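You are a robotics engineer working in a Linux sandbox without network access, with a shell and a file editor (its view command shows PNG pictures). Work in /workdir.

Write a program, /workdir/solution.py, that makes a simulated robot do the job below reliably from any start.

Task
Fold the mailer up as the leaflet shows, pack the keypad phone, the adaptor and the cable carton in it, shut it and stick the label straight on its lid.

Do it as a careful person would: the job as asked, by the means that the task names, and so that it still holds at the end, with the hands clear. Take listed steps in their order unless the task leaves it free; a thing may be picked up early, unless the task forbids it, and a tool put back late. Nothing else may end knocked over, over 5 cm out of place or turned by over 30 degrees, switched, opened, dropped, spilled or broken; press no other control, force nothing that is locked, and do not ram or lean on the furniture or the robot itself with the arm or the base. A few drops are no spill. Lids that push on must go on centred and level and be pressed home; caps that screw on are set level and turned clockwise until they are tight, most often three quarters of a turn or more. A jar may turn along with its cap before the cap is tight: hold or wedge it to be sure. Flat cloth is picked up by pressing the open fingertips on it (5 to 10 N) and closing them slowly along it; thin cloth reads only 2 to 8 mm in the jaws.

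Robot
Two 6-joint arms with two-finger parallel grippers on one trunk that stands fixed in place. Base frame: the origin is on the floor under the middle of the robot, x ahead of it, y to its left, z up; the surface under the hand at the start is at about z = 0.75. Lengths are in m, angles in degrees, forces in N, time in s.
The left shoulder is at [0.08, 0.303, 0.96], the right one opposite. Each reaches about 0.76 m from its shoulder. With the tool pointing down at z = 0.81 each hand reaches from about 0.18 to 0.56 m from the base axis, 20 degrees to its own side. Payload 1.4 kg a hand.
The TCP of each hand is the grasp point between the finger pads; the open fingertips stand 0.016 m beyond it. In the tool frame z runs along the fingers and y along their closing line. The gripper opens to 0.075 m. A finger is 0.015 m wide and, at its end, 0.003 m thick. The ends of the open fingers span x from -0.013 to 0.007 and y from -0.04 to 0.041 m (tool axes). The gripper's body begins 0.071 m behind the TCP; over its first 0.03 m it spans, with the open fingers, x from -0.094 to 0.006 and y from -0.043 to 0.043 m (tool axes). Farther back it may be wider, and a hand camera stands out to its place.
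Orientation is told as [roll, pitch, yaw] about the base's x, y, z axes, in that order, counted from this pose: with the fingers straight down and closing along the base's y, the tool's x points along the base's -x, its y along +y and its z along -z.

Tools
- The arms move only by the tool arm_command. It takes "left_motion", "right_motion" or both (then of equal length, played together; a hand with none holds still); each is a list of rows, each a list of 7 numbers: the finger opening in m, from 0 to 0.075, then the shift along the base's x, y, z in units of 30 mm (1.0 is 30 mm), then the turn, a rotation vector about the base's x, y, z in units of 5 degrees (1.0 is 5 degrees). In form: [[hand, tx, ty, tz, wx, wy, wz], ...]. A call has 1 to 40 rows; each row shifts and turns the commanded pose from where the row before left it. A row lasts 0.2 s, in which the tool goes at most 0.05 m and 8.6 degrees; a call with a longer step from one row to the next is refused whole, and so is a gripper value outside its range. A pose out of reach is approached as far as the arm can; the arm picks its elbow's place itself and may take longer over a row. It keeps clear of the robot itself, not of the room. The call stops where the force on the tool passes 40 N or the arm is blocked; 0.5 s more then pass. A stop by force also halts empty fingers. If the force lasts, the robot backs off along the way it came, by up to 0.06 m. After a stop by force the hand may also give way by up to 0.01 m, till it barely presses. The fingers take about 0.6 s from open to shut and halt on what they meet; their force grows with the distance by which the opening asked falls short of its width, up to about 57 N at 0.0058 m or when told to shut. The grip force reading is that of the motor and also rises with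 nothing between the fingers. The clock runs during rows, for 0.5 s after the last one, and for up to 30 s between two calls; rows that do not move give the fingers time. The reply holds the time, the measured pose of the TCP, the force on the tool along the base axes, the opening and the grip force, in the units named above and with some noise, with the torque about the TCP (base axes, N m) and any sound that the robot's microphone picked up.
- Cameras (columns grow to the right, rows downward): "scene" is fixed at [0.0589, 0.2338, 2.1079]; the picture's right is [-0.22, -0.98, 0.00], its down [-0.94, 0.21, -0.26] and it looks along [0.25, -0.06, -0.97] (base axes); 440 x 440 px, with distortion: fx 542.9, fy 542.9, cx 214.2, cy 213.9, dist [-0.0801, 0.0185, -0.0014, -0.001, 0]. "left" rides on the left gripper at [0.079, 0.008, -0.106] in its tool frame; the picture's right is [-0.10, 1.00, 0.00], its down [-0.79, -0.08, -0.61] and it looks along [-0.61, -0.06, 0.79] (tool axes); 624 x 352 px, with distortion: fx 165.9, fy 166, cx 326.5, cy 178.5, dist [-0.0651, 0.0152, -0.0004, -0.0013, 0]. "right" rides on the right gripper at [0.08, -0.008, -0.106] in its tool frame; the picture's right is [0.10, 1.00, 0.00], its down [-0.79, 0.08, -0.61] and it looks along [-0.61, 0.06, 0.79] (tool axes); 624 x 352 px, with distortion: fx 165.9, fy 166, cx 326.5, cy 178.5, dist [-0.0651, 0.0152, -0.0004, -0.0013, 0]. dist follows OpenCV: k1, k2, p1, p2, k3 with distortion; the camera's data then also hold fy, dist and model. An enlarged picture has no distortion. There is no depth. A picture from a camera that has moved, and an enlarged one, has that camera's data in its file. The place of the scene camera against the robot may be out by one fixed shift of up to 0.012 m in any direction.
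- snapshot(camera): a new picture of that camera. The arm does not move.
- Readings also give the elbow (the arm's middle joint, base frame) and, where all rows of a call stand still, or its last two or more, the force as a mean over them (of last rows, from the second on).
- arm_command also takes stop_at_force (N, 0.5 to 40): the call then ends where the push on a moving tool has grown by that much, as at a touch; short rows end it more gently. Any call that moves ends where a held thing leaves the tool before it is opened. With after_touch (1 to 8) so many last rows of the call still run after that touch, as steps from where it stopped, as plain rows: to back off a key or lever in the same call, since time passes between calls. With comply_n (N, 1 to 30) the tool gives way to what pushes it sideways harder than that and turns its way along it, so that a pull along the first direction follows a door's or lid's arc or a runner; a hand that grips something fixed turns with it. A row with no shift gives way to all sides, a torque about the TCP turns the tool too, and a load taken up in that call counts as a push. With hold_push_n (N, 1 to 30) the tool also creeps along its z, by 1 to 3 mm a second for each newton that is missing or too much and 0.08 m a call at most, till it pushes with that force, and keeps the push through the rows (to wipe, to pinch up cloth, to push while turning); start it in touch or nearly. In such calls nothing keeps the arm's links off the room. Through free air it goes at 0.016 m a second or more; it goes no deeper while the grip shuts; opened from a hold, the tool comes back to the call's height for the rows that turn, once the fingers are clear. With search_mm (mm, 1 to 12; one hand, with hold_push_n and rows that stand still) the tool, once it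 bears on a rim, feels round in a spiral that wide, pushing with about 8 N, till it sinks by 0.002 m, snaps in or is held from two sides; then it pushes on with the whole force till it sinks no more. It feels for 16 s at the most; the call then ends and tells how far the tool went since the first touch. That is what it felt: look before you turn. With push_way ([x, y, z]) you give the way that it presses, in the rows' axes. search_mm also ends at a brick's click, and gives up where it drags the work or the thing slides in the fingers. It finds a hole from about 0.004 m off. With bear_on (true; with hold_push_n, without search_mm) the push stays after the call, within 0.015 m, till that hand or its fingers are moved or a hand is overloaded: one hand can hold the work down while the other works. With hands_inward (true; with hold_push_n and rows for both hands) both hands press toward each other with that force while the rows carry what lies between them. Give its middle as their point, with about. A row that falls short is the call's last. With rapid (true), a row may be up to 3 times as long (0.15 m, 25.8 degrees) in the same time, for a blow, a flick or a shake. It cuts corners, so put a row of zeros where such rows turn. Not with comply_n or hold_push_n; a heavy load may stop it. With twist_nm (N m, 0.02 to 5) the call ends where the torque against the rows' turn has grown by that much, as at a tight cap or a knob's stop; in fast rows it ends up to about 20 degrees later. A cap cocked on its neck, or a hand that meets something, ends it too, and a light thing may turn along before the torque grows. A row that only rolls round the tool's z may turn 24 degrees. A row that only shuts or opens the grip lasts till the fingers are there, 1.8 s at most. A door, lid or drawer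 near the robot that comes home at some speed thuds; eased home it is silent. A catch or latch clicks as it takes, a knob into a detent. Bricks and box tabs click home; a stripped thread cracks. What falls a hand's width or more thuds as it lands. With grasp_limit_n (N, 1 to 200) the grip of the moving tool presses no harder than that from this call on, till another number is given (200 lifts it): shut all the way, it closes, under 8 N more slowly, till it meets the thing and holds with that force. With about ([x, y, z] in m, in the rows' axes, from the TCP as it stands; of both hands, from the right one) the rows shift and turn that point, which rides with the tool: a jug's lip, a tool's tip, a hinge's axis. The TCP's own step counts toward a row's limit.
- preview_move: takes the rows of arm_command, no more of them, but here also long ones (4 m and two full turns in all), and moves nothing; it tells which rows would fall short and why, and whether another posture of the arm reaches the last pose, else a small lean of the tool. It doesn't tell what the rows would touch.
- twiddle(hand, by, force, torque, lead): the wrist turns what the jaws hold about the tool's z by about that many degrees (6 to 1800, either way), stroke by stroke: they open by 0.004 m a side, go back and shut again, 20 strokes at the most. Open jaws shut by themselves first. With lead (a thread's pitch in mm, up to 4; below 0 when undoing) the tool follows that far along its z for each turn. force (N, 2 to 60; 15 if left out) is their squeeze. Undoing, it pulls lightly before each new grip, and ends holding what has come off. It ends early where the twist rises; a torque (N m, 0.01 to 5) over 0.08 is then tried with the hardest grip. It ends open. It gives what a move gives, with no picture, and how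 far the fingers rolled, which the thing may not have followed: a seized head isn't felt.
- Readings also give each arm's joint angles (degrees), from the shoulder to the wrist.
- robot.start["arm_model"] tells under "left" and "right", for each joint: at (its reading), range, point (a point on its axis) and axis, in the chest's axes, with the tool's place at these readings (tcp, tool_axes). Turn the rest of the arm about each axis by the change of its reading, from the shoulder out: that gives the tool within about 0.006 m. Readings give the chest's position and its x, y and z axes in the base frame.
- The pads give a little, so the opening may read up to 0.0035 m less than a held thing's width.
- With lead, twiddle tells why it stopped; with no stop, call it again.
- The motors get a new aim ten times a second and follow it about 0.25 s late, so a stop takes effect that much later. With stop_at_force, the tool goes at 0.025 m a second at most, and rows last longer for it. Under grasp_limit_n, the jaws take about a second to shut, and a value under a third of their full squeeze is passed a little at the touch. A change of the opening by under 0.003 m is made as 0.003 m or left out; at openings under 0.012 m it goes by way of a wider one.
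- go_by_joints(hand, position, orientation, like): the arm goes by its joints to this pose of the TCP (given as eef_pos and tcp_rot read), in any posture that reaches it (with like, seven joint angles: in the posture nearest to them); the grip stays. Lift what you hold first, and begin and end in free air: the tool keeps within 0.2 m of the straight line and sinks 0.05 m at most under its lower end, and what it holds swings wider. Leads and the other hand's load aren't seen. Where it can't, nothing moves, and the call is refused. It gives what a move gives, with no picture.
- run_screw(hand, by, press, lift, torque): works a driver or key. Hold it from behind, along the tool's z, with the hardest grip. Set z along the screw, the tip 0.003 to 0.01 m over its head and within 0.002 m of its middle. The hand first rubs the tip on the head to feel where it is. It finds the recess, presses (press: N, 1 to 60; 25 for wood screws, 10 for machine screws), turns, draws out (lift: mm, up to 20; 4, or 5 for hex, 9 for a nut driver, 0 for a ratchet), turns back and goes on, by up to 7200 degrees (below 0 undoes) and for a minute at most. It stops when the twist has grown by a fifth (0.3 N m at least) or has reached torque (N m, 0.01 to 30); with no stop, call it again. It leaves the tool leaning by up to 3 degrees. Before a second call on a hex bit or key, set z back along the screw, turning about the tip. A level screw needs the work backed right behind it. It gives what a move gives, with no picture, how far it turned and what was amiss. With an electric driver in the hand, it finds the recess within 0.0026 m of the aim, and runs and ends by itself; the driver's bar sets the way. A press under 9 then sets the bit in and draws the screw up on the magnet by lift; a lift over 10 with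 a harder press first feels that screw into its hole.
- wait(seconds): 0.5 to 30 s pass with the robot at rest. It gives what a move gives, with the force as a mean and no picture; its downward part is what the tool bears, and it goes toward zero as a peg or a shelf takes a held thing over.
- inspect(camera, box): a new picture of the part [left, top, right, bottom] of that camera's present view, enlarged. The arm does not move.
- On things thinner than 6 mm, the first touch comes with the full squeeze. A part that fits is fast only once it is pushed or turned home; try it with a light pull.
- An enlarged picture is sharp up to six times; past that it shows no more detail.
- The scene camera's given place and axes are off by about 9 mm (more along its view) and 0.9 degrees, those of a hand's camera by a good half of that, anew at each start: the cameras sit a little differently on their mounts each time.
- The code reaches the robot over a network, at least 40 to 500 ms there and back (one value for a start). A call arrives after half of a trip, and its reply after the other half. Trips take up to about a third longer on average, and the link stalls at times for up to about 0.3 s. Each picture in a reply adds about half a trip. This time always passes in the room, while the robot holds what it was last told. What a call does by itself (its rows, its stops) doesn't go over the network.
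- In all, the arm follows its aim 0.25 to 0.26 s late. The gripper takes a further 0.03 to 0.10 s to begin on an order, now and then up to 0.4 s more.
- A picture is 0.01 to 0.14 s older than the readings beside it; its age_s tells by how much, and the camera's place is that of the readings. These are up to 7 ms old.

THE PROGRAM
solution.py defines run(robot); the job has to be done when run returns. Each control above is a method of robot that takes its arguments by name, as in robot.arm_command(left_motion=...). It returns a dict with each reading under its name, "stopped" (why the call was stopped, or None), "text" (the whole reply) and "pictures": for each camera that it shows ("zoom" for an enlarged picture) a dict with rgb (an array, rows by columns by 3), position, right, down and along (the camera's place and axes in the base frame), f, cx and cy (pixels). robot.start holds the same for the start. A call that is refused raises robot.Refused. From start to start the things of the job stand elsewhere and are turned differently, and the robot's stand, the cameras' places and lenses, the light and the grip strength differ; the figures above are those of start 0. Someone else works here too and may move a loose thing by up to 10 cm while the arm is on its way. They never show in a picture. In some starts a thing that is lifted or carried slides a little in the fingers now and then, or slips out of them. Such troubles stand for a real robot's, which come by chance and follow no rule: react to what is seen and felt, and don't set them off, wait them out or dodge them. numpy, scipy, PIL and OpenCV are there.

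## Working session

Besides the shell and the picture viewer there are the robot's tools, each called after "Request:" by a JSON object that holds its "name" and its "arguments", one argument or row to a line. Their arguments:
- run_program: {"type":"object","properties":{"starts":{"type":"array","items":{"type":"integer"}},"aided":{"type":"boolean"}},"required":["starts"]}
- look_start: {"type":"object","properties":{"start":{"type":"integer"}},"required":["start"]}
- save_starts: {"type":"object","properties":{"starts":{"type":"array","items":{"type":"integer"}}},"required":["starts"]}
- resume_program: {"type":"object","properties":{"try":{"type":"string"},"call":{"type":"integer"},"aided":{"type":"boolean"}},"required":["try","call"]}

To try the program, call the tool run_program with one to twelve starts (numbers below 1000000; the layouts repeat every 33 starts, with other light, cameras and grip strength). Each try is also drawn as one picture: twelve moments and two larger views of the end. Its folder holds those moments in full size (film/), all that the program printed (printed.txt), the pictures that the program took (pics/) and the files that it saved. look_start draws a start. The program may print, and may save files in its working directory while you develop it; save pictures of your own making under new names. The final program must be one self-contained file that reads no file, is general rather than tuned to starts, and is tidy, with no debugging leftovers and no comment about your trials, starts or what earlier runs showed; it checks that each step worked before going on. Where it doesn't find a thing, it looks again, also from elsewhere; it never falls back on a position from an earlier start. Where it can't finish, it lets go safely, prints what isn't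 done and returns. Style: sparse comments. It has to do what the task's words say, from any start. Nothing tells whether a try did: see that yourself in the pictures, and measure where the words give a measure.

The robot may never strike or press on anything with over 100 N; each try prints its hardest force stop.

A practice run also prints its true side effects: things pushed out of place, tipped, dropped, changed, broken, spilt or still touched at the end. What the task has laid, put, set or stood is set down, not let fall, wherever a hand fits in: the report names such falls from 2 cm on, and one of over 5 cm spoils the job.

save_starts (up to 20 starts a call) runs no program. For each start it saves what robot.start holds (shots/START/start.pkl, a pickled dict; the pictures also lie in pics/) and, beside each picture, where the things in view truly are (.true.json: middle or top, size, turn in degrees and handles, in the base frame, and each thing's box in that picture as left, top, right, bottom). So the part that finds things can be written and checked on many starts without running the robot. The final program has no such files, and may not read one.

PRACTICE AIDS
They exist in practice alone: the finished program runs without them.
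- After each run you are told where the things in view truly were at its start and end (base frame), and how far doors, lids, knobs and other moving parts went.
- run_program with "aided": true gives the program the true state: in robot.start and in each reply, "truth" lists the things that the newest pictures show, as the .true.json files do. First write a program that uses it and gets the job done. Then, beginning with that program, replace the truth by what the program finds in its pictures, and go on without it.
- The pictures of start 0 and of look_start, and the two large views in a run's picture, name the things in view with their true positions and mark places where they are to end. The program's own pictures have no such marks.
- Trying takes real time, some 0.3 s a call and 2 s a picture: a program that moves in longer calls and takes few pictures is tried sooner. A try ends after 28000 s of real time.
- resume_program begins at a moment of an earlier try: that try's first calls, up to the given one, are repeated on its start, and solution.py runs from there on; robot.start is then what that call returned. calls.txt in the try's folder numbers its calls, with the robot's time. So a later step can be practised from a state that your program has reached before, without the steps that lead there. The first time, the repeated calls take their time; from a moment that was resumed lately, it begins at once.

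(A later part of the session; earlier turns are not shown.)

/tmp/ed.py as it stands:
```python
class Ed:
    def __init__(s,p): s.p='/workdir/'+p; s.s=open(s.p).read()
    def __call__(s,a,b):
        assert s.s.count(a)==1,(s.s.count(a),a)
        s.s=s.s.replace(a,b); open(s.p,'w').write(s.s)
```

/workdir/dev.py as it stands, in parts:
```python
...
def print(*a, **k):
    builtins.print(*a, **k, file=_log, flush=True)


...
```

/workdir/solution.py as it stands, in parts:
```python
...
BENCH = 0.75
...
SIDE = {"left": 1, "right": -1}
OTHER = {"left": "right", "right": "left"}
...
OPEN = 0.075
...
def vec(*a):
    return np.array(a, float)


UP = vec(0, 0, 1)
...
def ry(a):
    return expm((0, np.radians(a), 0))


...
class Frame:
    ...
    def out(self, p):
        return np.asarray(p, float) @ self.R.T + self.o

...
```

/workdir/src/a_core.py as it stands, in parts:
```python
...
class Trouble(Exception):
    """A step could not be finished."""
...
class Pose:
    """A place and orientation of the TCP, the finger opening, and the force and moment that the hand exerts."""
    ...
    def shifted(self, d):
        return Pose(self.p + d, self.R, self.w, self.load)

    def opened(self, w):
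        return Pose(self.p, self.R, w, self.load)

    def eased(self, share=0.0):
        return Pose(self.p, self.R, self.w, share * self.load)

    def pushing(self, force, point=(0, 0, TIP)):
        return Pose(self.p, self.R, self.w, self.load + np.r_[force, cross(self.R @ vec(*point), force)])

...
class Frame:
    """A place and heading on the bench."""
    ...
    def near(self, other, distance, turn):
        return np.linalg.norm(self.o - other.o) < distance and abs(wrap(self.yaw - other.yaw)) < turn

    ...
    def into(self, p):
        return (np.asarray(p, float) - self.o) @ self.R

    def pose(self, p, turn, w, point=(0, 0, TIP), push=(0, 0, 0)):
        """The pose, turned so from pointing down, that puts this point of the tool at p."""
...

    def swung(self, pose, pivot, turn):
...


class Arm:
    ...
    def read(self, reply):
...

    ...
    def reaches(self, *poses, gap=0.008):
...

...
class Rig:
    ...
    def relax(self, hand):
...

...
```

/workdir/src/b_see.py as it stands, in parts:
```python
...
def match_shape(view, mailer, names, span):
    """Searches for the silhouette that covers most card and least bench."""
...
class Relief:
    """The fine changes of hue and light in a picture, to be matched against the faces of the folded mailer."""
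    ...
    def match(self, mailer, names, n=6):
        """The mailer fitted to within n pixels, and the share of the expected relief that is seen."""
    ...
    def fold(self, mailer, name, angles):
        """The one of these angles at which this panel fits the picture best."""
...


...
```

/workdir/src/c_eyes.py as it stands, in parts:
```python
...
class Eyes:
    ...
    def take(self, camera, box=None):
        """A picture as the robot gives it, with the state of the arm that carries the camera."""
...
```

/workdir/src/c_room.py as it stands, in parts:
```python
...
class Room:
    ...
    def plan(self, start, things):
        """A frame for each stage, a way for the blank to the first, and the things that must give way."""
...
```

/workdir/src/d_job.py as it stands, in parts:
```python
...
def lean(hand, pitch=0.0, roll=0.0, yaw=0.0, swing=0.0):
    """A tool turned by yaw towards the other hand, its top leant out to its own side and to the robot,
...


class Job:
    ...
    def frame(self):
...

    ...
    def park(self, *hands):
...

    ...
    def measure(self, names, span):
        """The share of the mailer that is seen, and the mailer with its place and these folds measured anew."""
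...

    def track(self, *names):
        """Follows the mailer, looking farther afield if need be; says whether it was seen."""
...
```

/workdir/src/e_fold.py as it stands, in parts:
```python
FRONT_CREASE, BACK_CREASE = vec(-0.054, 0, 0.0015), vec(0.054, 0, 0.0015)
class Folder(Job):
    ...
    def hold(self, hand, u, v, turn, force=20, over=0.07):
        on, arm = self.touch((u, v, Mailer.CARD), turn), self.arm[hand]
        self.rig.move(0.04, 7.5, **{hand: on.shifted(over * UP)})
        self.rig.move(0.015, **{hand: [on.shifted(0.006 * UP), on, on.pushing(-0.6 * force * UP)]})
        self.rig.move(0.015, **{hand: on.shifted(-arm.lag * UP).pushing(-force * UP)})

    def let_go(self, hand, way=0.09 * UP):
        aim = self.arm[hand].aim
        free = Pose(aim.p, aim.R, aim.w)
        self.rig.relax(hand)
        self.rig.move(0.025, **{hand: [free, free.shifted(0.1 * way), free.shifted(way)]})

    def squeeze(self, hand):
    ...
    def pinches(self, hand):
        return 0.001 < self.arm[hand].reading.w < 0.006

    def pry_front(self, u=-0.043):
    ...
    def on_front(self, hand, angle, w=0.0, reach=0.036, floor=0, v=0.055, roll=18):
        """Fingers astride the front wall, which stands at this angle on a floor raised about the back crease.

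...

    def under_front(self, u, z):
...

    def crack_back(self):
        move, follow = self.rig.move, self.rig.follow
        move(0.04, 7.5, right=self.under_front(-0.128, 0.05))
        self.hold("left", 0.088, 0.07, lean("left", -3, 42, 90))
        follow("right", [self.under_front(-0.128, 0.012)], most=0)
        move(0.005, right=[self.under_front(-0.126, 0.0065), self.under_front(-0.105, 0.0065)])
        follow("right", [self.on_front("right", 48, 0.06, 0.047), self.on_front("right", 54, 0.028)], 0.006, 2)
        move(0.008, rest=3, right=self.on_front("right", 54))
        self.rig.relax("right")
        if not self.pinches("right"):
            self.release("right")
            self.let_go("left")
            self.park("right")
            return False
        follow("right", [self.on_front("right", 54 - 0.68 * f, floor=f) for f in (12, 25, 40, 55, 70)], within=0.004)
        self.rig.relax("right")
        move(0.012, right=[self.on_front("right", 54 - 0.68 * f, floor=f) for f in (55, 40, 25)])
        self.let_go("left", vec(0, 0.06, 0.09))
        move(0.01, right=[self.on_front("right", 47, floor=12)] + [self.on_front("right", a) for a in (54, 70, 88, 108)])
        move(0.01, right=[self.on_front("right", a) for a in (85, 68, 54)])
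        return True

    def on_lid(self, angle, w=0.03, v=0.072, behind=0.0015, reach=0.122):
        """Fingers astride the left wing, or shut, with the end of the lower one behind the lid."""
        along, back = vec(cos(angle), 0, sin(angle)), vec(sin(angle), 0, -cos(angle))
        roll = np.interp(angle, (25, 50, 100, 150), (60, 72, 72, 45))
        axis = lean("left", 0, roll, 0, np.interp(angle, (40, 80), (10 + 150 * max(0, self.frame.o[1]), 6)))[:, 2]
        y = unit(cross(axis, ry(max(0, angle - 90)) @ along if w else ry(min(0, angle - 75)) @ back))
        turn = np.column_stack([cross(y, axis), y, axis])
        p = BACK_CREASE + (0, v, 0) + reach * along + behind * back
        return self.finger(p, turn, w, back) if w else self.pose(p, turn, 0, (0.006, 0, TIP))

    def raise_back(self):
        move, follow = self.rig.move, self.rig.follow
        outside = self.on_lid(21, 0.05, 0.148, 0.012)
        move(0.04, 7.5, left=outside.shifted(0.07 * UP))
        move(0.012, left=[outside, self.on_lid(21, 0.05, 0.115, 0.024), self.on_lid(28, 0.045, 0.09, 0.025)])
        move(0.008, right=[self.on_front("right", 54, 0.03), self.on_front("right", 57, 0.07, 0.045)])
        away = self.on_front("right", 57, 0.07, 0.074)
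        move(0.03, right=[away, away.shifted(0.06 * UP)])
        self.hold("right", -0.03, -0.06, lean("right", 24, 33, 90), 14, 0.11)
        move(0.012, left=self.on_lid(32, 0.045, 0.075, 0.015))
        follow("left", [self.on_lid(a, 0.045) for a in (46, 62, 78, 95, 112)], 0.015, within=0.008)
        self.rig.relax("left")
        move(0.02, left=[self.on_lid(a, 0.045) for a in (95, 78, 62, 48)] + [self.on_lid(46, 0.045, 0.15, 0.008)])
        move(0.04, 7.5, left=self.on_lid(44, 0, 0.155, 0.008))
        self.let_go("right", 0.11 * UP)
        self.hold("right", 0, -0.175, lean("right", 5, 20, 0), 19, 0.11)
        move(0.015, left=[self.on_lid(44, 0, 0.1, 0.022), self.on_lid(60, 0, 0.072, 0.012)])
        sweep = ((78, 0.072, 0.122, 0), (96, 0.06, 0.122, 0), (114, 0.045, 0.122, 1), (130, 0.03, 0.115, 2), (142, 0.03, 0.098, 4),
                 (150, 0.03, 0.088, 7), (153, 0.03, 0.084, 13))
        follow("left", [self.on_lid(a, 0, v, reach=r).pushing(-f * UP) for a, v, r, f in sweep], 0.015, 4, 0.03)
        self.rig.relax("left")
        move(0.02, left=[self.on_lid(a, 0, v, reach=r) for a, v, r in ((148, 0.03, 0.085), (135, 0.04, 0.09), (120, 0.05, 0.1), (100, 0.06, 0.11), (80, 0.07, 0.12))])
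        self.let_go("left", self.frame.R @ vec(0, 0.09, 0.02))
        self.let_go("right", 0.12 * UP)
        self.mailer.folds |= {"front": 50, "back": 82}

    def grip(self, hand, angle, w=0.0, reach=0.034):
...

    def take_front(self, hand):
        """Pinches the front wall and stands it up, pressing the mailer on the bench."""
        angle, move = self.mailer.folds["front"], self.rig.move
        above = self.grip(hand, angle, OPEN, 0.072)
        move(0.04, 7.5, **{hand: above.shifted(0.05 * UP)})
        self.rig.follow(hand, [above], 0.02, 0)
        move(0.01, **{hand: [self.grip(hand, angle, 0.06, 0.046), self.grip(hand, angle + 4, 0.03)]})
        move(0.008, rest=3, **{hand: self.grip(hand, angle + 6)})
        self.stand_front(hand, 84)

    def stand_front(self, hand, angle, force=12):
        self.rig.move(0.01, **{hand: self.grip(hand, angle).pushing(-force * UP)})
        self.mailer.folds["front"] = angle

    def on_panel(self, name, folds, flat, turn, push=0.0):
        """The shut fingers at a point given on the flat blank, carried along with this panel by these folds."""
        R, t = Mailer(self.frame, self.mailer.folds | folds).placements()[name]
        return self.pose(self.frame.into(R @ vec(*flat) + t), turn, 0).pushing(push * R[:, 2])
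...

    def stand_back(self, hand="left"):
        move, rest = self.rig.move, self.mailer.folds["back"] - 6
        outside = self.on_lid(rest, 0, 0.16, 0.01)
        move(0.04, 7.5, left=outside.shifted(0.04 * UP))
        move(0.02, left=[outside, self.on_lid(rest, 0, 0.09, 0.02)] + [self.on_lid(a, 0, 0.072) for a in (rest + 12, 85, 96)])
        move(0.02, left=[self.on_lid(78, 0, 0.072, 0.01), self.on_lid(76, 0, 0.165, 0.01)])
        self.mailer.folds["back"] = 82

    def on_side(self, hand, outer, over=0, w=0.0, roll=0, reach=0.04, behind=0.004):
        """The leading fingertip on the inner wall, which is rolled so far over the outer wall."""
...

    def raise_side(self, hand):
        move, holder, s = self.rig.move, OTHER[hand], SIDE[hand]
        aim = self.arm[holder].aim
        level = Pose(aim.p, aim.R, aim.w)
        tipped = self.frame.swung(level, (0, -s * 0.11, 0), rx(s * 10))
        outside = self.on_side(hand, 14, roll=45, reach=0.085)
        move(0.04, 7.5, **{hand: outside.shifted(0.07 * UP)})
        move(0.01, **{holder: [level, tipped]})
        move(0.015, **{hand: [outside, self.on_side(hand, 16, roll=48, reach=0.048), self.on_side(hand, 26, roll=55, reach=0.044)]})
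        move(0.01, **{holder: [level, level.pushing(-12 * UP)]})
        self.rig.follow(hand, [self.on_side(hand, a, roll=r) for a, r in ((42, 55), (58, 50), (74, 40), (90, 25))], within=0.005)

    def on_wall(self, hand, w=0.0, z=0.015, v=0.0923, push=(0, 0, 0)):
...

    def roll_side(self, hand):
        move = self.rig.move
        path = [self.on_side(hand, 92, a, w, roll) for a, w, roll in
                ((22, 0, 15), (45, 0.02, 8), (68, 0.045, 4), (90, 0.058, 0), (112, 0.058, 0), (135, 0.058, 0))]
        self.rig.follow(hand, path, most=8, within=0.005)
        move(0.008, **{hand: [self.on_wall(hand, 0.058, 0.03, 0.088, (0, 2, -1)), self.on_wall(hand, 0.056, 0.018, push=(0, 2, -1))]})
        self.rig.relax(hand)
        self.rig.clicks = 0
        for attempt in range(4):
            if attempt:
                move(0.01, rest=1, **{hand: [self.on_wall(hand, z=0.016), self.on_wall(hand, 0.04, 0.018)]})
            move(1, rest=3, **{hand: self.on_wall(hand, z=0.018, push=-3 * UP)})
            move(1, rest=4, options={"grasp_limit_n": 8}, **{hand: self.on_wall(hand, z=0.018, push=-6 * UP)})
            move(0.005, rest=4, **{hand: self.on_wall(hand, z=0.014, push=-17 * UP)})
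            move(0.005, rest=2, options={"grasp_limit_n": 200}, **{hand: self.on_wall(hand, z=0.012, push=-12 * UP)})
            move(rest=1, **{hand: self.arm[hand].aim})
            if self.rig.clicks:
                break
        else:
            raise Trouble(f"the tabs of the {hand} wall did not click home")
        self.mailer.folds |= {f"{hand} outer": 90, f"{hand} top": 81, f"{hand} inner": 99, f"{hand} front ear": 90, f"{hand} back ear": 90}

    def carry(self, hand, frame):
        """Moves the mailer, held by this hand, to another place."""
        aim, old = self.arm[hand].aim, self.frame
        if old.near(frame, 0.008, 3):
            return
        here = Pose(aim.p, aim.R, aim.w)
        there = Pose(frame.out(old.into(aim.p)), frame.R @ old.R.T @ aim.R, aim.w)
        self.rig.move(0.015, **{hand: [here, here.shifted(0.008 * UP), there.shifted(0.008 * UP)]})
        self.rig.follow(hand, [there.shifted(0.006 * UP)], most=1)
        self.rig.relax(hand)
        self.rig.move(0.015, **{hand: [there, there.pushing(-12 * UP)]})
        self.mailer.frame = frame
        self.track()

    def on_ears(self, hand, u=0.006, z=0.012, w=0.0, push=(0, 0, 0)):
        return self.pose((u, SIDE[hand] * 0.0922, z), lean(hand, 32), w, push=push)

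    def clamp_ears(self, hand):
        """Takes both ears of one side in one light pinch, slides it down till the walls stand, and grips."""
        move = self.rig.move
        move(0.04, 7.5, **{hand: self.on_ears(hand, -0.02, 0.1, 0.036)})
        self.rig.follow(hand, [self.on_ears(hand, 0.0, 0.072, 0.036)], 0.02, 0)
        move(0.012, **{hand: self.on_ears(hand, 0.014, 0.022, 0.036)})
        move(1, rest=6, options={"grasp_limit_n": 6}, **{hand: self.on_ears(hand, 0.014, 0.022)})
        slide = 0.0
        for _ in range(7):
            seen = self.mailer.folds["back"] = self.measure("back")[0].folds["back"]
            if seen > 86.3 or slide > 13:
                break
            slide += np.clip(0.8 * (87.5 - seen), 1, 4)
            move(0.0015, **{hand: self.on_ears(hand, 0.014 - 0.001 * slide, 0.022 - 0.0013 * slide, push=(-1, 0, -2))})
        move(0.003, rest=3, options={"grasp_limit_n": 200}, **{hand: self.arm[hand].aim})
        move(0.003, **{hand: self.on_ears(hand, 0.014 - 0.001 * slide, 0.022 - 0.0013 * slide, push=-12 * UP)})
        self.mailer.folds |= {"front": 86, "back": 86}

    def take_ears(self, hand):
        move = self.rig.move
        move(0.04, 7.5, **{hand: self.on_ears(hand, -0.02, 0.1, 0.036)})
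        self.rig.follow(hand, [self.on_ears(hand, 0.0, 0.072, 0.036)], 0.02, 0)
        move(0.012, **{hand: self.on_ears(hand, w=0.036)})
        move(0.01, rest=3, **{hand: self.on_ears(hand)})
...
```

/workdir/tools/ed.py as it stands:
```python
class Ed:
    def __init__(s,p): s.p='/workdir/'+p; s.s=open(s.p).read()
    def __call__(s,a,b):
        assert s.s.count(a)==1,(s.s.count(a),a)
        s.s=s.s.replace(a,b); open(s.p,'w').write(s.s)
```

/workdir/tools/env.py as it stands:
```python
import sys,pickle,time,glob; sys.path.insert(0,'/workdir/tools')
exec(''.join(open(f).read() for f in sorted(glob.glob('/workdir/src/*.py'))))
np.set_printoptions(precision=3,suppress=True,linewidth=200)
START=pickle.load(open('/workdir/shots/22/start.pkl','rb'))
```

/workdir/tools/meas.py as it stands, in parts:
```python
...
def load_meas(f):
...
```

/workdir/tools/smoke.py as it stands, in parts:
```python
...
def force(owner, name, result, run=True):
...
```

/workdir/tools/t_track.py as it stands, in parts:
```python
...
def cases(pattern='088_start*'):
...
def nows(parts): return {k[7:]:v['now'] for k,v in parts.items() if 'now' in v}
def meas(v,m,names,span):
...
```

```bash
cd /workdir && for s in 17 7; do echo == $s; awk '/#### fold_right_ears/{f=1} f' runs/088_start$s/log.txt | cut -c1-190 | head -48; done
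```

```text
== 17
#### fold_right_ears call 299 t=497 real 1110
299 #### m[10 -8 2] -0 bw=77 fw=86 lbe=86 lfe=87 rbe=80 rfe=89
== ckpt fold_right_ears call 299
300 raise_sid+6 L[2 250 100] F[-2 -4 0] w0 m[10 -8 2] -0 bw=77 fw=87 rbe=80 rfe=89
301 raise_sid+7 R[6 -96 15] F[1 1 -1] w2 g59 m[9 -11 18] 2 t9 bw=76 fw=84 rbe=80 rfe=88 row=9
302 raise_sid+8 L[5 209 41] F[-1 0 1] w0 m[11 -14 18] 1 t9 bw=76 fw=84 liw=2 low=4 lwt=2 rbe=80 rfe=88 row=9
303 raise_sid+9 R[4 -94 8] F[0 -2 17] w2 g59 m[10 -10 3] 1 t1 bw=75 fw=87 liw=8 low=17 lwt=8 rbe=80 rfe=88
304 follow+5 L[6 188 68] F[2 2 -1] w0 m[10 -10 3] 1 t1 fw=87 lbe=86 liw=10 low=28 lwt=11 rbe=80 rfe=88
305 follow+5 L[1 159 91] F[2 2 -2] w0 m[10 -10 3] 1 t1 fw=87 lbe=86 lfe=87 liw=7 low=50 lwt=8 rbe=80 rfe=88
306 follow+5 L[2 131 105] F[1 1 -2] w0 m[10 -10 3] 1 t1 lbe=86 lfe=87 liw=6 llwg=2 low=67 lwt=7 rbe=80 rfe=88
307 follow+5 L[1 102 110] F[2 1 -1] w0 m[10 -10 3] 1 t1 lbe=87 lfe=89 liw=5 llwg=2 low=83 lwt=6 rbe=80 rfe=88
308 follow+5 L[1 84 106] F[-2 2 1] w0 m[10 -10 2] 1 t1 lbe=90 lfe=90 liw=9 llwg=2 low=90 lwt=11 rbe=80 rfe=88
309 follow+5 L[1 80 100] F[-2 5 1] w20 m[11 -10 2] 1 lbe=92 lfe=90 liw=13 llwg=2 low=90 lwt=30 rbe=80 rfe=88
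310 follow+5 L[1 76 88] F[-2 3 2] w45 m[11 -10 2] 1 lbe=95 lfe=90 liw=13 llwg=2 low=90 lwt=55 rbe=80 rfe=88
311 follow+5 L[0 75 75] F[-1 2 2] w58 m[11 -10 2] 1 lbe=97 lfe=90 liw=22 llwg=2 low=90 lwt=64 rbe=80 rfe=88
312 follow+5 L[1 76 58] F[0 1 3] w58 m[11 -10 2] 1 fw=88 lbe=98 lfe=90 liw=41 low=90 lwt=67 rbe=80 rfe=88
313 follow+5 L[2 78 44] F[0 0 2] w58 m[11 -10 2] 1 fw=88 lbe=96 lfe=90 liw=62 low=90 lwt=62 rbe=80 rfe=88
314 follow+5 L[2 80 43] F[-1 -1 1] w58 m[10 -10 2] 1 fw=88 lbe=92 lfe=89 liw=65 low=89 lwt=62 rbe=80 rfe=88
315 follow+5 L[-1 84 41] F[-2 -1 1] w59 m[9 -9 2] 2 fw=88 lbe=89 lfe=89 liw=69 low=88 lwt=62 rbe=80 rfe=87
316 roll_side+5 L[1 93 15] F[0 -4 2] w56 m[9 -9 1] 2 fw=88 lbe=89 lfe=89 liw=102 low=89 lwt=51 rbe=80 rfe=87
317 roll_side+11 L[4 95 9] F[0 -2 0] w8 g59 m[10 -8 2] 1 fw=88 lbe=90 lfe=90 liw=124 low=90 lwt=55 rbe=80 rfe=88
318 roll_side+12 L[2 93 8] F[0 -1 5] w11 g12 m[10 -8 1] 1 fw=88 lbe=90 lfe=90 liw=123 low=90 lwt=54 rbe=80 rfe=88
319 roll_side+13 L[-3 94 0] F[-1 -2 19] w11 g11 m[10 -8 1] 1 fw=88 lbe=90 lfe=90 liw=123 low=90 lwt=55 rbe=80 rfe=88
320 roll_side+14 L[1 95 4] F[-4 -2 11] w8 g58 m[10 -8 1] 1 fw=88 lbe=90 lfe=90 liw=124 low=90 lwt=56 rbe=80 rfe=88
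321 roll_side+15 L[1 95 4] F[-1 -3 11] w8 g59 m[10 -8 1] 1 fw=88 lbe=90 lfe=90 liw=123 low=90 lwt=56 rbe=80 rfe=88
322 roll_side+10 L[8 89 13] F[1 0 -1] w40 m[10 -9 2] 1 fw=88 lbe=89 lfe=90 liw=114 low=90 lwt=44 rbe=80 rfe=89
323 roll_side+11 L[5 95 9] F[2 -3 -1] w8 g59 m[9 -8 2] 1 fw=88 lbe=90 lfe=90 liw=124 low=90 lwt=56 rbe=80 rfe=88
324 roll_side+12 L[4 94 7] F[1 -1 5] w10 g9 m[9 -8 1] 1 fw=88 lbe=90 lfe=90 liw=122 low=90 lwt=56 rbe=80 rfe=88
325 roll_side+13 L[-3 95 0] F[1 -2 17] w10 g6 m[9 -8 1] 1 fw=88 lbe=90 lfe=90 liw=121 low=90 lwt=58 rbe=80 rfe=88
326 roll_side+14 L[2 94 4] F[-1 0 11] w8 g59 m[9 -8 1] 1 fw=88 lbe=90 lfe=90 liw=121 low=90 lwt=59 rbe=80 rfe=88
327 roll_side+15 L[2 94 4] F[0 -1 11] w8 g59 m[9 -8 1] 1 fw=88 lbe=90 lfe=90 liw=121 low=90 lwt=59 rbe=80 rfe=88
328 roll_side+10 L[7 92 12] F[0 -1 -2] w40 m[9 -8 2] 1 fw=89 lbe=89 lfe=89 liw=111 low=89 lwt=50 rbe=80 rfe=88
329 roll_side+11 L[4 94 8] F[1 -4 0] w8 g59 m[9 -8 2] 2 fw=89 lbe=90 lfe=90 liw=123 low=90 lwt=57 rbe=80 rfe=88
330 roll_side+12 L[3 95 7] F[1 -2 3] w9 g10 m[8 -8 1] 2 fw=89 lbe=90 lfe=90 liw=120 low=90 lwt=59 rbe=80 rfe=88
331 roll_side+13 L[-3 96 0] F[1 -3 17] w9 g10 m[8 -8 1] 2 fw=89 lbe=90 lfe=90 liw=119 low=90 lwt=61 rbe=80 rfe=88
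332 roll_side+14 L[1 95 4] F[0 -1 10] w8 g59 m[8 -8 1] 2 fw=89 lbe=90 lfe=90 liw=119 low=90 lwt=61 rbe=80 rfe=88
333 roll_side+15 L[1 95 4] F[0 -1 11] w8 g59 m[8 -8 1] 2 fw=89 lbe=90 lfe=90 liw=119 low=90 lwt=61 rbe=80 rfe=88
334 roll_side+10 L[7 92 13] F[-1 0 -1] w40 m[8 -8 2] 2 fw=89 lbe=89 lfe=89 liw=110 low=89 lwt=50 rbe=80 rfe=88
335 roll_side+11 L[5 95 9] F[1 -3 -1] w8 g59 m[8 -8 2] 2 fw=89 lbe=90 lfe=90 liw=123 low=90 lwt=57 rbe=80 rfe=88
336 roll_side+12 L[4 95 8] F[1 -3 4] w9 g11 m[8 -8 1] 2 fw=89 lbe=90 lfe=90 liw=120 low=90 lwt=60 rbe=80 rfe=88
337 roll_side+13 L[-2 96 0] F[0 -2 18] w9 g11 m[8 -8 1] 2 fw=89 lbe=90 lfe=90 liw=119 low=90 lwt=61 rbe=80 rfe=88
338 roll_side+14 L[3 96 4] F[-2 -1 12] w8 g59 m[8 -8 1] 2 fw=89 lbe=90 lfe=90 liw=119 low=90 lwt=61 rbe=80 rfe=88
339 roll_side+15 L[3 96 4] F[-1 -1 12] w8 g59 m[8 -8 1] 2 fw=89 lbe=90 lfe=90 liw=119 low=90 lwt=61 rbe=80 rfe=88
#### FAIL fold_left_side Traceback (most recent call last):
  File "solution.py", line 2183, in steps
    try: step()
         ~~~~^^
  File "solution.py", line 1908, in fold_left_side
== 7
#### fold_right_ears call 279 t=410 real 982
279 #### m[12 4 1] 1 bw=91 fw=87 lfe=87 llwg=5 rbe=90 rfe=90
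== ckpt fold_right_ears call 279
280 carry+7 R[-25 -104 14] F[3 2 -2] w2 g56 m[9 -12 4] -14 t1 bw=91 fw=87 lfe=87 llwg=5 rbe=90 rfe=90
281 follow+5 R[-25 -103 12] F[1 0 0] w2 g55 m[9 -12 3] -14 t1 bw=91 fw=87 lfe=87 llwg=5 rbe=90 rfe=90
282 follow+5 R[-23 -104 14] F[1 1 -1] w2 g56 m[11 -12 4] -14 t1 bw=91 fw=87 lfe=87 llwg=5 rbe=90 rfe=90
283 follow+5 R[-18 -100 19] F[-1 -1 -1] w2 g56 m[16 -8 10] -14 t1 bw=91 fw=87 lfe=87 llwg=5 rbe=90 rfe=90
284 follow+5 R[-18 -100 19] F[1 1 -1] w2 g56 m[16 -7 10] -14 t1 bw=91 fw=87 lfe=87 llwg=5 rbe=90 rfe=90
285 carry+10 R[-26 -101 3] F[-1 2 17] w2 g56 m[11 -9 1] -14 bw=91 fw=87 lfe=87 llwg=5 rbe=90 rfe=90
   .measure {} 0.34 (0.443 0.098 -5) [91.4, 0.5]
   .measure {} 0.37 (0.444 0.098 -5) [91.4, 0.5]
   track [440. 100.] -5.0 {} False
287 seen m[13 5 1] 1 bw=91 fw=87 lfe=87 llwg=5 rbe=90 rfe=90
288 raise_sid+6 L[-2 248 103] F[-3 -3 1] w0 m[13 5 1] 1 bw=91 fw=87 rbe=90 rfe=90
289 raise_sid+7 R[7 -94 12] F[3 4 -1] w2 g56 m[14 6 18] 1 t9 bw=91 fw=87 rbe=90 rfe=90 row=9
290 raise_sid+8 L[1 206 45] F[-2 -1 0] w0 m[16 4 18] 1 t9 bw=91 fw=87 liw=2 low=5 lwt=2 rbe=90 rfe=90 row=9
291 raise_sid+9 R[2 -91 3] F[1 2 15] w2 g56 m[14 8 2] 1 t1 bw=92 fw=88 liw=8 low=18 lwt=9 rbe=90 rfe=90
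292 follow+5 L[2 191 66] F[2 4 -1] w0 m[14 8 2] 1 bw=92 fw=88 liw=10 low=27 lwt=11 rbe=90 rfe=90
293 follow+5 L[-1 156 91] F[3 3 -1] w0 m[14 8 2] 1 fw=88 lfe=87 liw=7 llwg=5 low=52 lwt=8 rbe=90 rfe=90
294 follow+5 L[-1 138 102] F[2 4 0] w0 m[14 8 3] 1 t1 fw=88 lfe=87 liw=6 llwg=5 low=62 lwt=7 rbe=90 rfe=90
295 follow+5 L[5 132 107] F[2 10 0] w0 m[18 5 5] 0 t2 fw=88 lfe=87 liw=10 llwg=5 low=60 lwt=9 rbe=92 rfe=91 row=2
296 follow+5 L[5 129 107] F[0 10 0] w0 m[19 3 5] 0 t2 fw=88 lfe=87 liw=10 llwg=5 low=60 lwt=9 rbe=92 rfe=92 row=2
297 follow+5 L[4 128 106] F[-1 10 1] w0 m[19 3 5] 0 t2 fw=88 lfe=87 liw=10 llwg=5 low=59 lwt=10 rbe=92 rfe=92 row=2
298 follow+5 L[4 128 105] F[0 10 2] w0 m[19 2 5] 0 t2 fw=88 lfe=87 liw=11 llwg=5 low=59 lwt=10 rbe=92 rfe=92 row=2
299 follow+5 L[7 125 103] F[2 14 0] w0 m[22 -9 3] 0 t1 fw=88 lfe=87 liw=12 llwg=5 low=58 lwt=11 rbe=90 rfe=90 row=2
300 follow+5 L[6 127 102] F[-2 21 0] w18 m[24 -21 3] 1 t1 fw=88 liw=13 llwg=5 low=57 lwt=11 rbe=87 rfe=88 row=2
301 follow+5 L[5 143 102] F[-3 24 6] w43 m[24 -21 1] 1 fw=88 liw=16 llwg=7 low=55 lwt=13 rbe=88 rfe=88
302 follow+5 L[3 149 102] F[-5 24 14] w55 m[24 -21 1] 1 bw=92 fw=88 liw=26 llwg=7 lwt=15 rbe=88 rfe=88
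  [303] STOP stopped in row 2 (left hand): the force on the tool passed its limit at 40 N (the readings are from after the stop); the commanded pose is now the measured one [1.5, 0.4, 1.1] [
303 follow+5 L[11 108 73] F[1 1 1] w55 m[28 -16 2] 0 lbe=89 lfe=88 liw=82 llwg=6 low=37 lwt=40 rbe=90 rfe=90
304 roll_side+5 L[32 102 61] F[-13 5 28] w57 m[41 -20 2] -6 t1 lbe=88 lfe=89 liw=84 llwg=6 low=41 lwt=40 rbe=91 rfe=91
305 roll_side+11 L[34 77 60] F[-10 2 24] w0 m[41 -20 2] -6 t1 lbe=88 lfe=83 liw=84 llwg=6 low=39 lwt=40 rbe=91 rfe=91
306 roll_side+12 L[34 78 58] F[-10 3 28] w0 m[41 -20 2] -6 t1 lbe=88 lfe=83 liw=84 llwg=6 low=38 lwt=40 rbe=92 rfe=91
  [307] STOP stopped in row 3 (left hand): the force on the tool passed its limit at 43 N (the readings are from after the stop); the commanded pose is now the measured one [0.4, 1.1, 2.2] [
307 roll_side+13 L[41 84 66] F[0 1 2] w4 m[43 -19 2] -6 t1 lbe=88 lfe=83 liw=86 llwg=6 low=36 lwt=38 rbe=92 rfe=91
  [308] STOP stopped in row 9 (left hand): the force on the tool passed its limit at 40 N (the readings are from after the stop); the commanded pose is now the measured one [-0.1, 1.3, 0.7] 
308 roll_side+14 L[12 100 13] F[0 1 1] w1 m[38 -18 2] -3 t1 fw=88 lbe=87 lfe=85 liw=140 lwt=39 rbe=90 rfe=90
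309 roll_side+15 L[12 100 12] F[1 0 1] w1 m[38 -18 2] -3 t1 fw=88 lbe=87 lfe=85 liw=140 lwt=39 rbe=90 rfe=90
310 roll_side+10 L[5 109 20] F[0 5 1] w39 m[38 -20 2] -3 fw=88 lbe=87 lfe=86 liw=139 low=5 lwt=34 rbe=90 rfe=91
311 roll_side+11 L[-4 93 10] F[1 0 2] w0 m[38 -19 2] -3 fw=88 lbe=87 lfe=86 liw=147 low=2 lwt=34 rbe=90 rfe=90
312 roll_side+12 L[-5 92 9] F[0 0 7] w0 m[38 -19 2] -3 t1 fw=88 lbe=87 lfe=86 liw=147 lwt=34 rbe=90 rfe=90
313 roll_side+13 L[-11 93 5] F[-2 1 24] w0 m[37 -19 2] -3 t1 fw=88 lbe=87 lfe=86 liw=148 lwt=32 rbe=90 rfe=90
314 roll_side+14 L[-6 92 8] F[-3 2 16] w0 m[38 -19 2] -3 t1 fw=88 lbe=87 lfe=86 liw=149 lwt=31 rbe=90 rfe=90
315 roll_side+15 L[-6 92 8] F[-2 1 14] w0 m[38 -19 2] -3 t1 fw=88 lbe=87 lfe=86 liw=149 lwt=31 rbe=90 rfe=90
316 roll_side+10 L[-1 109 16] F[0 6 -1] w40 m[39 -20 2] -4 t1 fw=88 lbe=87 lfe=87 liw=147 low=4 lwt=30 rbe=90 rfe=90
317 roll_side+11 L[-9 94 10] F[0 0 2] w0 m[39 -20 2] -3 t1 fw=88 lbe=87 lfe=87 liw=149 low=4 lwt=31 rbe=90 rfe=90
318 roll_side+12 L[-13 94 6] F[1 -1 5] w0 m[39 -20 2] -3 t1 fw=88 lbe=87 lfe=87 liw=149 lwt=31 rbe=90 rfe=90
319 roll_side+13 L[-17 95 2] F[-2 1 24] w0 m[39 -20 3] -4 t1 fw=88 lbe=87 lfe=87 liw=150 lwt=31 rbe=90 rfe=90
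```

```bash
cd /workdir && grep -h -o "heard:.*" runs/088_*/log.txt | sort | uniq -c; cat > /tmp/e1.py <<'EOF'
exec(open('/workdir/tools/ed.py').read()); r=Ed('src/e_fold.py')
r('''        self.rig.move(0.015, **{hand: on.shifted(-arm.lag * UP).pushing(-force * UP)})

    def let_go(self, hand, way=0.09 * UP):
        aim = self.arm[hand].aim
        free = Pose(aim.p, aim.R, aim.w)
        self.rig.relax(hand)
        self.rig.move(0.025, **{hand: [free, free.shifted(0.1 * way), free.shifted(way)]})
''','''        on = on.shifted(-arm.lag * UP)
        return any(self.rig.move(0.015, **{hand: on.pushing(-share * force * UP)}) for share in (1, 0.75, 0.5))

    def let_go(self, hand, way=0.09 * UP):
        free = self.arm[hand].aim.eased()
        self.rig.relax(hand)
        self.rig.move(0.025, **{hand: [free, free.shifted(0.1 * way), free.shifted(way)]})

    def release(self, hand, w=0.026):
        free = self.arm[hand].aim.eased()
        self.rig.move(0.01, **{hand: free})
        self.rig.move(0.01, rest=1, **{hand: free.opened(w)})
        self.let_go(hand, -0.09 * free.R[:, 2] + 0.02 * UP)

    def leave(self, *hands):
        """Takes these hands off the mailer and out of the way."""
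        for hand in hands:
            if not self.arm[hand].aim.w and self.arm[hand].aim.p[2] < BENCH + 0.075:
                self.release(hand)
        self.park(*hands)
''')
r('''        return 0.001 < self.arm[hand].reading.w < 0.006
''','''        return not self.arm[hand].aim.w and 0.001 < self.arm[hand].reading.w < 0.012
''')
a=r.s.index('    def crack_back(self):'); b=r.s.index('    def on_lid(')
r(r.s[a:b],'''    def scoop_front(self):
        """With the back wall held down, slips a finger under the front wall; says whether it could pinch it."""
        move, follow = self.rig.move, self.rig.follow
        move(0.04, 7.5, right=self.under_front(-0.128, 0.05))
        self.hold("left", 0.088, 0.07, lean("left", -3, 42, 90))
        follow("right", [self.under_front(-0.128, 0.012)], most=0)
        z = 0.0065
        for u in (-0.126, -0.116, -0.105):
            move(0.005, right=self.under_front(u, z))
            if self.arm["right"].force[2] > 7:
                z += 0.002
                move(right=self.under_front(u, z))
        follow("right", [self.on_front("right", 48, 0.06, 0.047), self.on_front("right", 54, 0.028)], 0.006, 2)
        move(0.008, rest=3, right=self.on_front("right", 54))
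        self.rig.relax("right")
        if self.pinches("right"):
            self.mailer.folds["front"] = 50
            return True
        self.release("right")
        self.let_go("left")
        return False

    def crack_back(self):
        """Lifts the floor by the front wall to crack the back crease, then folds the front wall up."""
        move = self.rig.move
        self.rig.follow("right", [self.on_front("right", 54 - 0.68 * f, floor=f) for f in (12, 25, 40, 55, 70)], within=0.004)
        self.rig.relax("right")
        move(0.012, right=[self.on_front("right", 54 - 0.68 * f, floor=f) for f in (55, 40, 25)])
        self.let_go("left", vec(0, 0.06, 0.09))
        move(0.01, right=[self.on_front("right", 47, floor=12)] + [self.on_front("right", a) for a in (54, 70, 88, 108)])
        move(0.01, right=[self.on_front("right", a) for a in (85, 68, 54)])

''')
r('''    def raise_back(self):
        move, follow = self.rig.move, self.rig.follow
        outside''','''    def tilt_back(self):
        """With the floor held down, folds the back wall up by the lid till it stays at half height."""
        move, follow = self.rig.move, self.rig.follow
        outside''')
r('''        move(0.04, 7.5, left=self.on_lid(44, 0, 0.155, 0.008))
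        self.let_go("right", 0.11 * UP)
        self.hold("right", 0, -0.175, lean("right", 5, 20, 0), 19, 0.11)
        move(0.015, left=[self.on_lid(44, 0, 0.1, 0.022), self.on_lid(60, 0, 0.072, 0.012)])
''','''        self.let_go("right", 0.11 * UP)
        self.mailer.folds["back"] = 49

    def raise_back(self):
        """With the side held down, folds the back wall far over, so that it springs back to upright."""
        move, follow, start = self.rig.move, self.rig.follow, self.mailer.folds["back"] - 5
        move(0.04, 7.5, left=self.on_lid(start, 0, 0.155, 0.008))
        self.hold("right", 0, -0.175, lean("right", 5, 20, 0), 19, 0.11)
        move(0.015, left=[self.on_lid(start, 0, 0.1, 0.022), self.on_lid(start + 16, 0, 0.072, 0.012)])
''')
r('''        self.mailer.folds |= {"front": 50, "back": 82}
''','''        self.mailer.folds["back"] = 80
''')
a=r.s.index('    def take_front(self, hand):'); b=r.s.index('    def stand_front(')
r(r.s[a:b],'''    def take_front(self, hand):
        """Pinches the front wall, from higher up where the robot's deck is in the way, and stands it up."""
        angle, move = self.mailer.folds["front"], self.rig.move
        edge = FRONT_CREASE + ry(angle) @ (-0.062, 0, 0)
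        for steeper in range(0, 21, 5):
            way = [self.frame.swung(self.grip(hand, angle, w, reach), edge, ry(steeper)) for w, reach in ((OPEN, 0.072), (0.06, 0.046))]
            way += [self.grip(hand, angle + steeper + 4, 0.03), self.grip(hand, angle + steeper + 6)]
            if self.arm[hand].reaches(*way):
                break
        move(0.04, 7.5, **{hand: way[0].shifted(0.05 * UP)})
        self.rig.follow(hand, way[:1], 0.02, 0)
        move(0.01, **{hand: way[1:3]})
        move(0.008, rest=3, **{hand: way[3]})
        if self.pinches(hand):
            self.stand_front(hand, 84)

''')
r('''    def stand_back(self, hand="left"):''','''    def stand_back(self):''')
r('''    def raise_side(self, hand):
        move, holder, s = self.rig.move, OTHER[hand], SIDE[hand]
        aim = self.arm[holder].aim
        level = Pose(aim.p, aim.R, aim.w)
''','''    def raise_side(self, hand):
        """Tips the mailer to get under the side, and sweeps it upright; says whether it went up freely."""
        move, holder, s = self.rig.move, OTHER[hand], SIDE[hand]
        level = self.arm[holder].aim.eased()
''')
r('''        self.rig.follow(hand, [self.on_side(hand, a, roll=r) for a, r in ((42, 55), (58, 50), (74, 40), (90, 25))], within=0.005)
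''','''        sweep = [self.on_side(hand, a, roll=r) for a, r in ((42, 55), (58, 50), (74, 40), (90, 25))]
        if self.rig.follow(hand, sweep, within=0.005):
            return True
        self.rig.relax(hand)
        move(0.02, **{hand: [*sweep[1::-1], self.on_side(hand, 30, roll=50, reach=0.09), outside.shifted(0.09 * UP)]})
        return False
''')
r('''    def roll_side(self, hand):
        move''','''    def roll_side(self, hand):
        """Rolls the inner wall over the ears and pushes its tabs home; says whether it had the side in hand."""
        move''')
r('''            move(1, rest=3, **{hand: self.on_wall(hand, z=0.018, push=-3 * UP)})
''','''            move(1, rest=3, **{hand: self.on_wall(hand, z=0.018, push=-3 * UP)})
            if self.arm[hand].reading.w < 0.005:
                return False
''')
r('''f"{hand} front ear": 90, f"{hand} back ear": 90}
''','''f"{hand} front ear": 90, f"{hand} back ear": 90}
        return True
''')
a=r.s.index('    def carry(self, hand, frame):')
r(r.s[a:],'''    def carry(self, hand, frame):
        """Moves the mailer, held by this hand, to another place; says whether it is still in hand."""
        here, old = self.arm[hand].aim.eased(), self.frame
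        if not old.near(frame, 0.008, 3):
            there = Pose(frame.out(old.into(here.p)), frame.R @ old.R.T @ here.R, here.w)
            self.rig.move(0.015, **{hand: [here, here.shifted(0.008 * UP), there.shifted(0.008 * UP)]})
            self.rig.follow(hand, [there.shifted(0.006 * UP)], most=1)
            self.rig.relax(hand)
            self.rig.move(0.015, **{hand: [there, there.pushing(-12 * UP)]})
            self.mailer.frame = frame
        self.track()
        return self.pinches(hand) and self.frame.near(frame, 0.025, 8)

    def secure(self, hand, stage, take):
        """Has this hand alone hold the mailer, by that grip, at the place that is planned for this stage."""
        for _ in range(5):
            if not self.pinches(hand):
                take(hand)
            if self.pinches(hand):
                self.leave(OTHER[hand])
                if self.carry(hand, Frame(*self.plan[stage])):
                    return
            self.leave(hand)
            self.track(*(() if self.mailer.folds["left outer"] else ("back", "front")))
        raise Trouble("the mailer could not be taken in hand")

    def on_ears(self, hand, u=0.013, z=0.012, w=0.0, push=(0, 0, 0)):
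        return self.pose((u, SIDE[hand] * 0.0922, z), lean(hand, 32), w, push=push)

    def straddle_ears(self, hand, u, z):
        self.rig.move(0.04, 7.5, **{hand: self.on_ears(hand, -0.02, 0.1, 0.036)})
        self.rig.follow(hand, [self.on_ears(hand, 0.0, 0.072, 0.036)], 0.02, 0)
        self.rig.move(0.012, **{hand: self.on_ears(hand, u, z, 0.036)})

    def clamp_ears(self, hand):
        """Takes both ears of one side in one light pinch, slides it down till the walls stand, and grips."""
        def slid(mm, push):
            return self.on_ears(hand, 0.014 - 0.001 * mm, 0.022 - 0.0013 * mm, push=push)

        move, slide = self.rig.move, 0.0
        self.straddle_ears(hand, 0.014, 0.022)
        move(1, rest=6, options={"grasp_limit_n": 6}, **{hand: slid(0, (0, 0, 0))})
        for _ in range(7):
            seen = self.mailer.folds["back"] = self.measure(("back",), 0.02)[1].folds["back"]
            if seen > 84.6 or slide > 13:
                break
            slide += np.clip(0.6 * (86 - seen), 1, 3.5)
            move(0.0015, **{hand: slid(slide, (-1, 0, -2))})
        move(0.003, rest=3, options={"grasp_limit_n": 200}, **{hand: self.arm[hand].aim})
        move(0.003, **{hand: slid(slide, -12 * UP)})

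    def take_ears(self, hand):
        self.straddle_ears(hand, 0.013, 0.012)
        self.rig.move(0.01, rest=3, **{hand: self.on_ears(hand)})
        self.rig.move(0.01, **{hand: self.on_ears(hand, push=-12 * UP)})
''')
EOF
python3 /tmp/e1.py; sed -n '/fold_ear(self/,/folds\[name\] = 86/p' src/e_fold.py | head -3
```

```text
     12 heard: click, click
    def fold_ear(self, hand, wall, loose=False):
        name, s = f"{hand} {wall} ear", 1 if wall == "back" else -1
```

```bash
cd /workdir && cat > /tmp/t_ears.py <<'EOF'
exec(open('/workdir/tools/meas.py').read())
exec(open('/workdir/tools/t_track.py').read().split('def meas(')[0].split('\n',1)[1])
for s,n,stage,f in cases():
    if stage not in('fold_left_ears','fold_right_ears','fold_left_side'): continue
    v,m,names,span,parts=load_meas(f)
    if not m.folds['left back ear'] or span>.05: continue
    R=Relief(v); rough=match_shape(v,m,names,.03); mm,share=R.match(rough,('back',))
    N=nows(parts)
    print(s,n,stage[5:],'%.2f'%share,'back %.1f/%.1f'%(mm.folds['back'],N['back wall']),' '.join('%s %d/%.0f'%(''.join(x[0] for x in e.split()),R.fold(mm,e,range(-15,111,5)),N.get(e,-99)) for e in ('left back ear','left front ear','right back ear','right front ear')))
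EOF
python3 /tmp/t_ears.py
```

```text
1 308 left_ears 0.11 back 141.4/74.6 lbe 0/1 lfe 15/-0 rbe 50/1 rfe 0/0
1 313 left_ears 0.10 back 141.4/74.6 lbe 55/1 lfe 25/-0 rbe 45/1 rfe 0/0
1 323 left_ears 0.05 back 62.4/68.5 lbe 5/1 lfe -15/-0 rbe 105/1 rfe 25/0
1 325 left_ears 0.05 back 61.7/68.5 lbe 0/1 lfe -15/-0 rbe 105/1 rfe 35/0
1 327 left_ears 0.04 back 61.0/69.6 lbe 20/1 lfe 110/-0 rbe 95/1 rfe 25/0
1 329 left_ears 0.04 back 60.1/75.3 lbe 40/1 lfe -10/-0 rbe 85/1 rfe 25/0
1 331 left_ears 0.05 back 64.8/78.2 lbe 15/1 lfe -15/-0 rbe 100/1 rfe 35/0
10 226 left_ears 0.43 back 54.9/55.4 lbe 85/87 lfe 90/88 rbe 0/-2 rfe -5/0
10 230 left_ears 0.35 back 75.4/75.4 lbe 90/87 lfe 90/88 rbe 0/-2 rfe -5/0
10 239 left_ears 0.33 back 75.1/75.3 lbe 0/88 lfe 110/88 rbe -5/-2 rfe -10/0
10 241 left_ears 0.33 back 74.9/75.3 lbe 5/90 lfe 110/89 rbe -5/-2 rfe -10/0
10 243 left_ears 0.33 back 76.2/76.5 lbe 15/94 lfe 110/93 rbe 0/-2 rfe -10/0
10 245 left_ears 0.36 back 86.9/87.1 lbe 5/91 lfe 60/91 rbe 0/-2 rfe -10/0
10 247 left_ears 0.37 back 87.3/87.5 lbe 10/91 lfe 55/91 rbe -5/-2 rfe -10/0
12 239 left_ears 0.42 back 56.5/56.5 lbe 90/87 lfe 85/88 rbe -5/-4 rfe -15/0
12 243 left_ears 0.37 back 78.4/77.7 lbe 85/87 lfe 85/88 rbe -5/-4 rfe -15/0
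12 249 left_ears 0.39 back 77.9/77.6 lbe 35/91 lfe 35/90 rbe -5/-4 rfe -5/0
12 251 left_ears 0.39 back 80.8/80.1 lbe 30/90 lfe 35/90 rbe -5/-4 rfe -10/0
12 253 left_ears 0.40 back 84.3/83.7 lbe 30/90 lfe 35/90 rbe -5/-4 rfe -10/0
12 255 left_ears 0.40 back 85.5/85.1 lbe 30/91 lfe 30/91 rbe -5/-4 rfe -10/0
12 257 left_ears 0.40 back 86.5/85.8 lbe 40/91 lfe 35/91 rbe -5/-4 rfe -10/0
12 259 left_ears 0.39 back 86.9/86.6 lbe 35/91 lfe 30/91 rbe -5/-4 rfe -5/0
13 176 left_ears 0.31 back 68.4/68.7 lbe 0/-2 lfe 100/0 rbe 0/-3 rfe -15/0
13 180 left_ears 0.30 back 76.6/76.5 lbe 0/-2 lfe 95/0 rbe 0/-3 rfe -15/0
13 186 left_ears 0.04 back 77.4/118.3 lbe 90/-2 lfe -15/0 rbe -15/-3 rfe -15/0
13 188 left_ears 0.05 back 74.4/122.2 lbe 40/-2 lfe -15/0 rbe -15/-3 rfe 110/0
13 190 left_ears 0.07 back 72.2/124.6 lbe 80/-2 lfe -15/0 rbe -15/-3 rfe 110/0
13 192 left_ears 0.06 back 81.3/125.4 lbe 70/-2 lfe -15/0 rbe -5/-3 rfe 110/0
13 194 left_ears 0.06 back 80.0/127.7 lbe 75/-2 lfe -15/0 rbe 25/-3 rfe 110/0
131 178 left_ears 0.38 back 59.3/59.2 lbe 90/86 lfe 90/89 rbe -5/-5 rfe 110/0
131 182 left_ears 0.34 back 79.6/78.8 lbe 90/86 lfe 90/89 rbe -5/-5 rfe 110/0
131 188 left_ears 0.36 back 79.7/78.6 lbe 20/91 lfe 10/90 rbe -5/-5 rfe 110/0
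131 190 left_ears 0.34 back 82.5/81.5 lbe 15/90 lfe 5/90 rbe -5/-5 rfe 110/0
131 192 left_ears 0.37 back 86.6/85.5 lbe 15/90 lfe 0/90 rbe -5/-5 rfe 110/0
131 194 left_ears 0.36 back 87.1/85.8 lbe 20/91 lfe -5/91 rbe -5/-5 rfe 110/0
131 196 left_ears 0.37 back 87.4/86.3 lbe 15/92 lfe -5/92 rbe -5/-5 rfe 110/0
131 238 left_side 0.35 back 84.8/84.0 lbe 95/86 lfe 35/89 rbe 5/89 rfe -15/89
17 236 left_ears 0.38 back 57.8/57.9 lbe 85/86 lfe 90/89 rbe -5/-3 rfe 90/0
17 240 left_ears 0.36 back 77.8/77.2 lbe 85/86 lfe 90/89 rbe -5/-3 rfe 55/0
17 249 left_ears 0.36 back 77.5/76.8 lbe 40/90 lfe 15/89 rbe -5/-3 rfe 65/0
17 251 left_ears 0.37 back 79.6/78.5 lbe 40/89 lfe 15/89 rbe 0/-3 rfe 65/0
17 253 left_ears 0.39 back 85.2/84.4 lbe 55/89 lfe 20/89 rbe -10/-3 rfe 65/0
17 255 left_ears 0.38 back 85.8/85.0 lbe 40/89 lfe 15/89 rbe -5/-3 rfe 65/0
17 257 left_ears 0.37 back 86.4/85.2 lbe 55/90 lfe 15/89 rbe -10/-3 rfe 65/0
17 259 left_ears 0.39 back 86.7/85.9 lbe 55/90 lfe 50/90 rbe -15/-3 rfe 65/0
22 176 left_ears 0.43 back 57.7/57.2 lbe 85/87 lfe 90/88 rbe 0/-3 rfe 90/0
22 180 left_ears 0.39 back 78.4/77.5 lbe 85/87 lfe 90/88 rbe -5/-3 rfe 90/0
22 187 left_ears 0.39 back 78.6/77.2 lbe 35/92 lfe 55/92 rbe 0/-3 rfe 65/0
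22 189 left_ears 0.41 back 81.8/80.5 lbe 35/90 lfe 10/90 rbe 0/-3 rfe 65/0
22 191 left_ears 0.39 back 83.3/82.0 lbe 30/92 lfe 55/92 rbe 0/-3 rfe 65/0
22 193 left_ears 0.39 back 84.8/84.3 lbe 25/93 lfe 55/93 rbe -5/-3 rfe 70/0
22 195 left_ears 0.40 back 85.8/84.9 lbe 25/93 lfe 55/93 rbe 0/-3 rfe 65/0
3 171 left_ears 0.39 back 59.5/59.3 lbe 85/85 lfe 95/89 rbe -5/-6 rfe 45/0
3 175 left_ears 0.35 back 80.2/79.5 lbe 85/85 lfe 95/89 rbe -10/-6 rfe 45/0
3 181 left_ears 0.34 back 79.4/78.7 lbe 0/90 lfe 25/89 rbe -5/-6 rfe 110/0
3 183 left_ears 0.35 back 85.1/84.3 lbe 0/89 lfe 40/89 rbe -5/-6 rfe 110/0
3 185 left_ears 0.36 back 89.6/88.9 lbe 15/90 lfe 40/89 rbe -10/-6 rfe 110/0
3 233 left_side 0.35 back 90.0/90.6 lbe 100/85 lfe -5/89 rbe 35/88 rfe 110/88
7 224 left_ears 0.39 back 54.3/54.6 lbe 85/87 lfe 90/87 rbe 0/-2 rfe -15/0
7 228 left_ears 0.33 back 76.0/75.9 lbe 90/87 lfe 90/87 rbe 0/-2 rfe -15/0
7 234 left_ears 0.30 back 76.0/75.8 lbe 0/90 lfe -15/89 rbe 0/-2 rfe -15/0
7 236 left_ears 0.30 back 79.4/79.6 lbe -10/89 lfe -15/89 rbe -5/-2 rfe -15/0
7 238 left_ears 0.30 back 83.1/83.2 lbe -15/89 lfe -15/89 rbe -5/-2 rfe -15/0
7 240 left_ears 0.29 back 84.8/84.8 lbe -5/90 lfe -15/90 rbe 0/-2 rfe -15/0
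7 242 left_ears 0.33 back 91.2/91.1 lbe -10/90 lfe 20/90 rbe 0/-2 rfe -15/0
8 211 left_ears 0.40 back 57.4/57.9 lbe 85/87 lfe 95/89 rbe 0/-2 rfe 80/0
8 215 left_ears 0.37 back 77.8/77.5 lbe 90/87 lfe 95/88 rbe 0/-2 rfe 75/0
8 221 left_ears 0.32 back 77.4/77.4 lbe -10/90 lfe 110/89 rbe -5/-2 rfe 60/0
8 223 left_ears 0.33 back 82.6/82.8 lbe -10/89 lfe 105/89 rbe -10/-2 rfe 60/0
8 225 left_ears 0.34 back 88.0/87.7 lbe -10/90 lfe 65/90 rbe 0/-2 rfe 60/0
```

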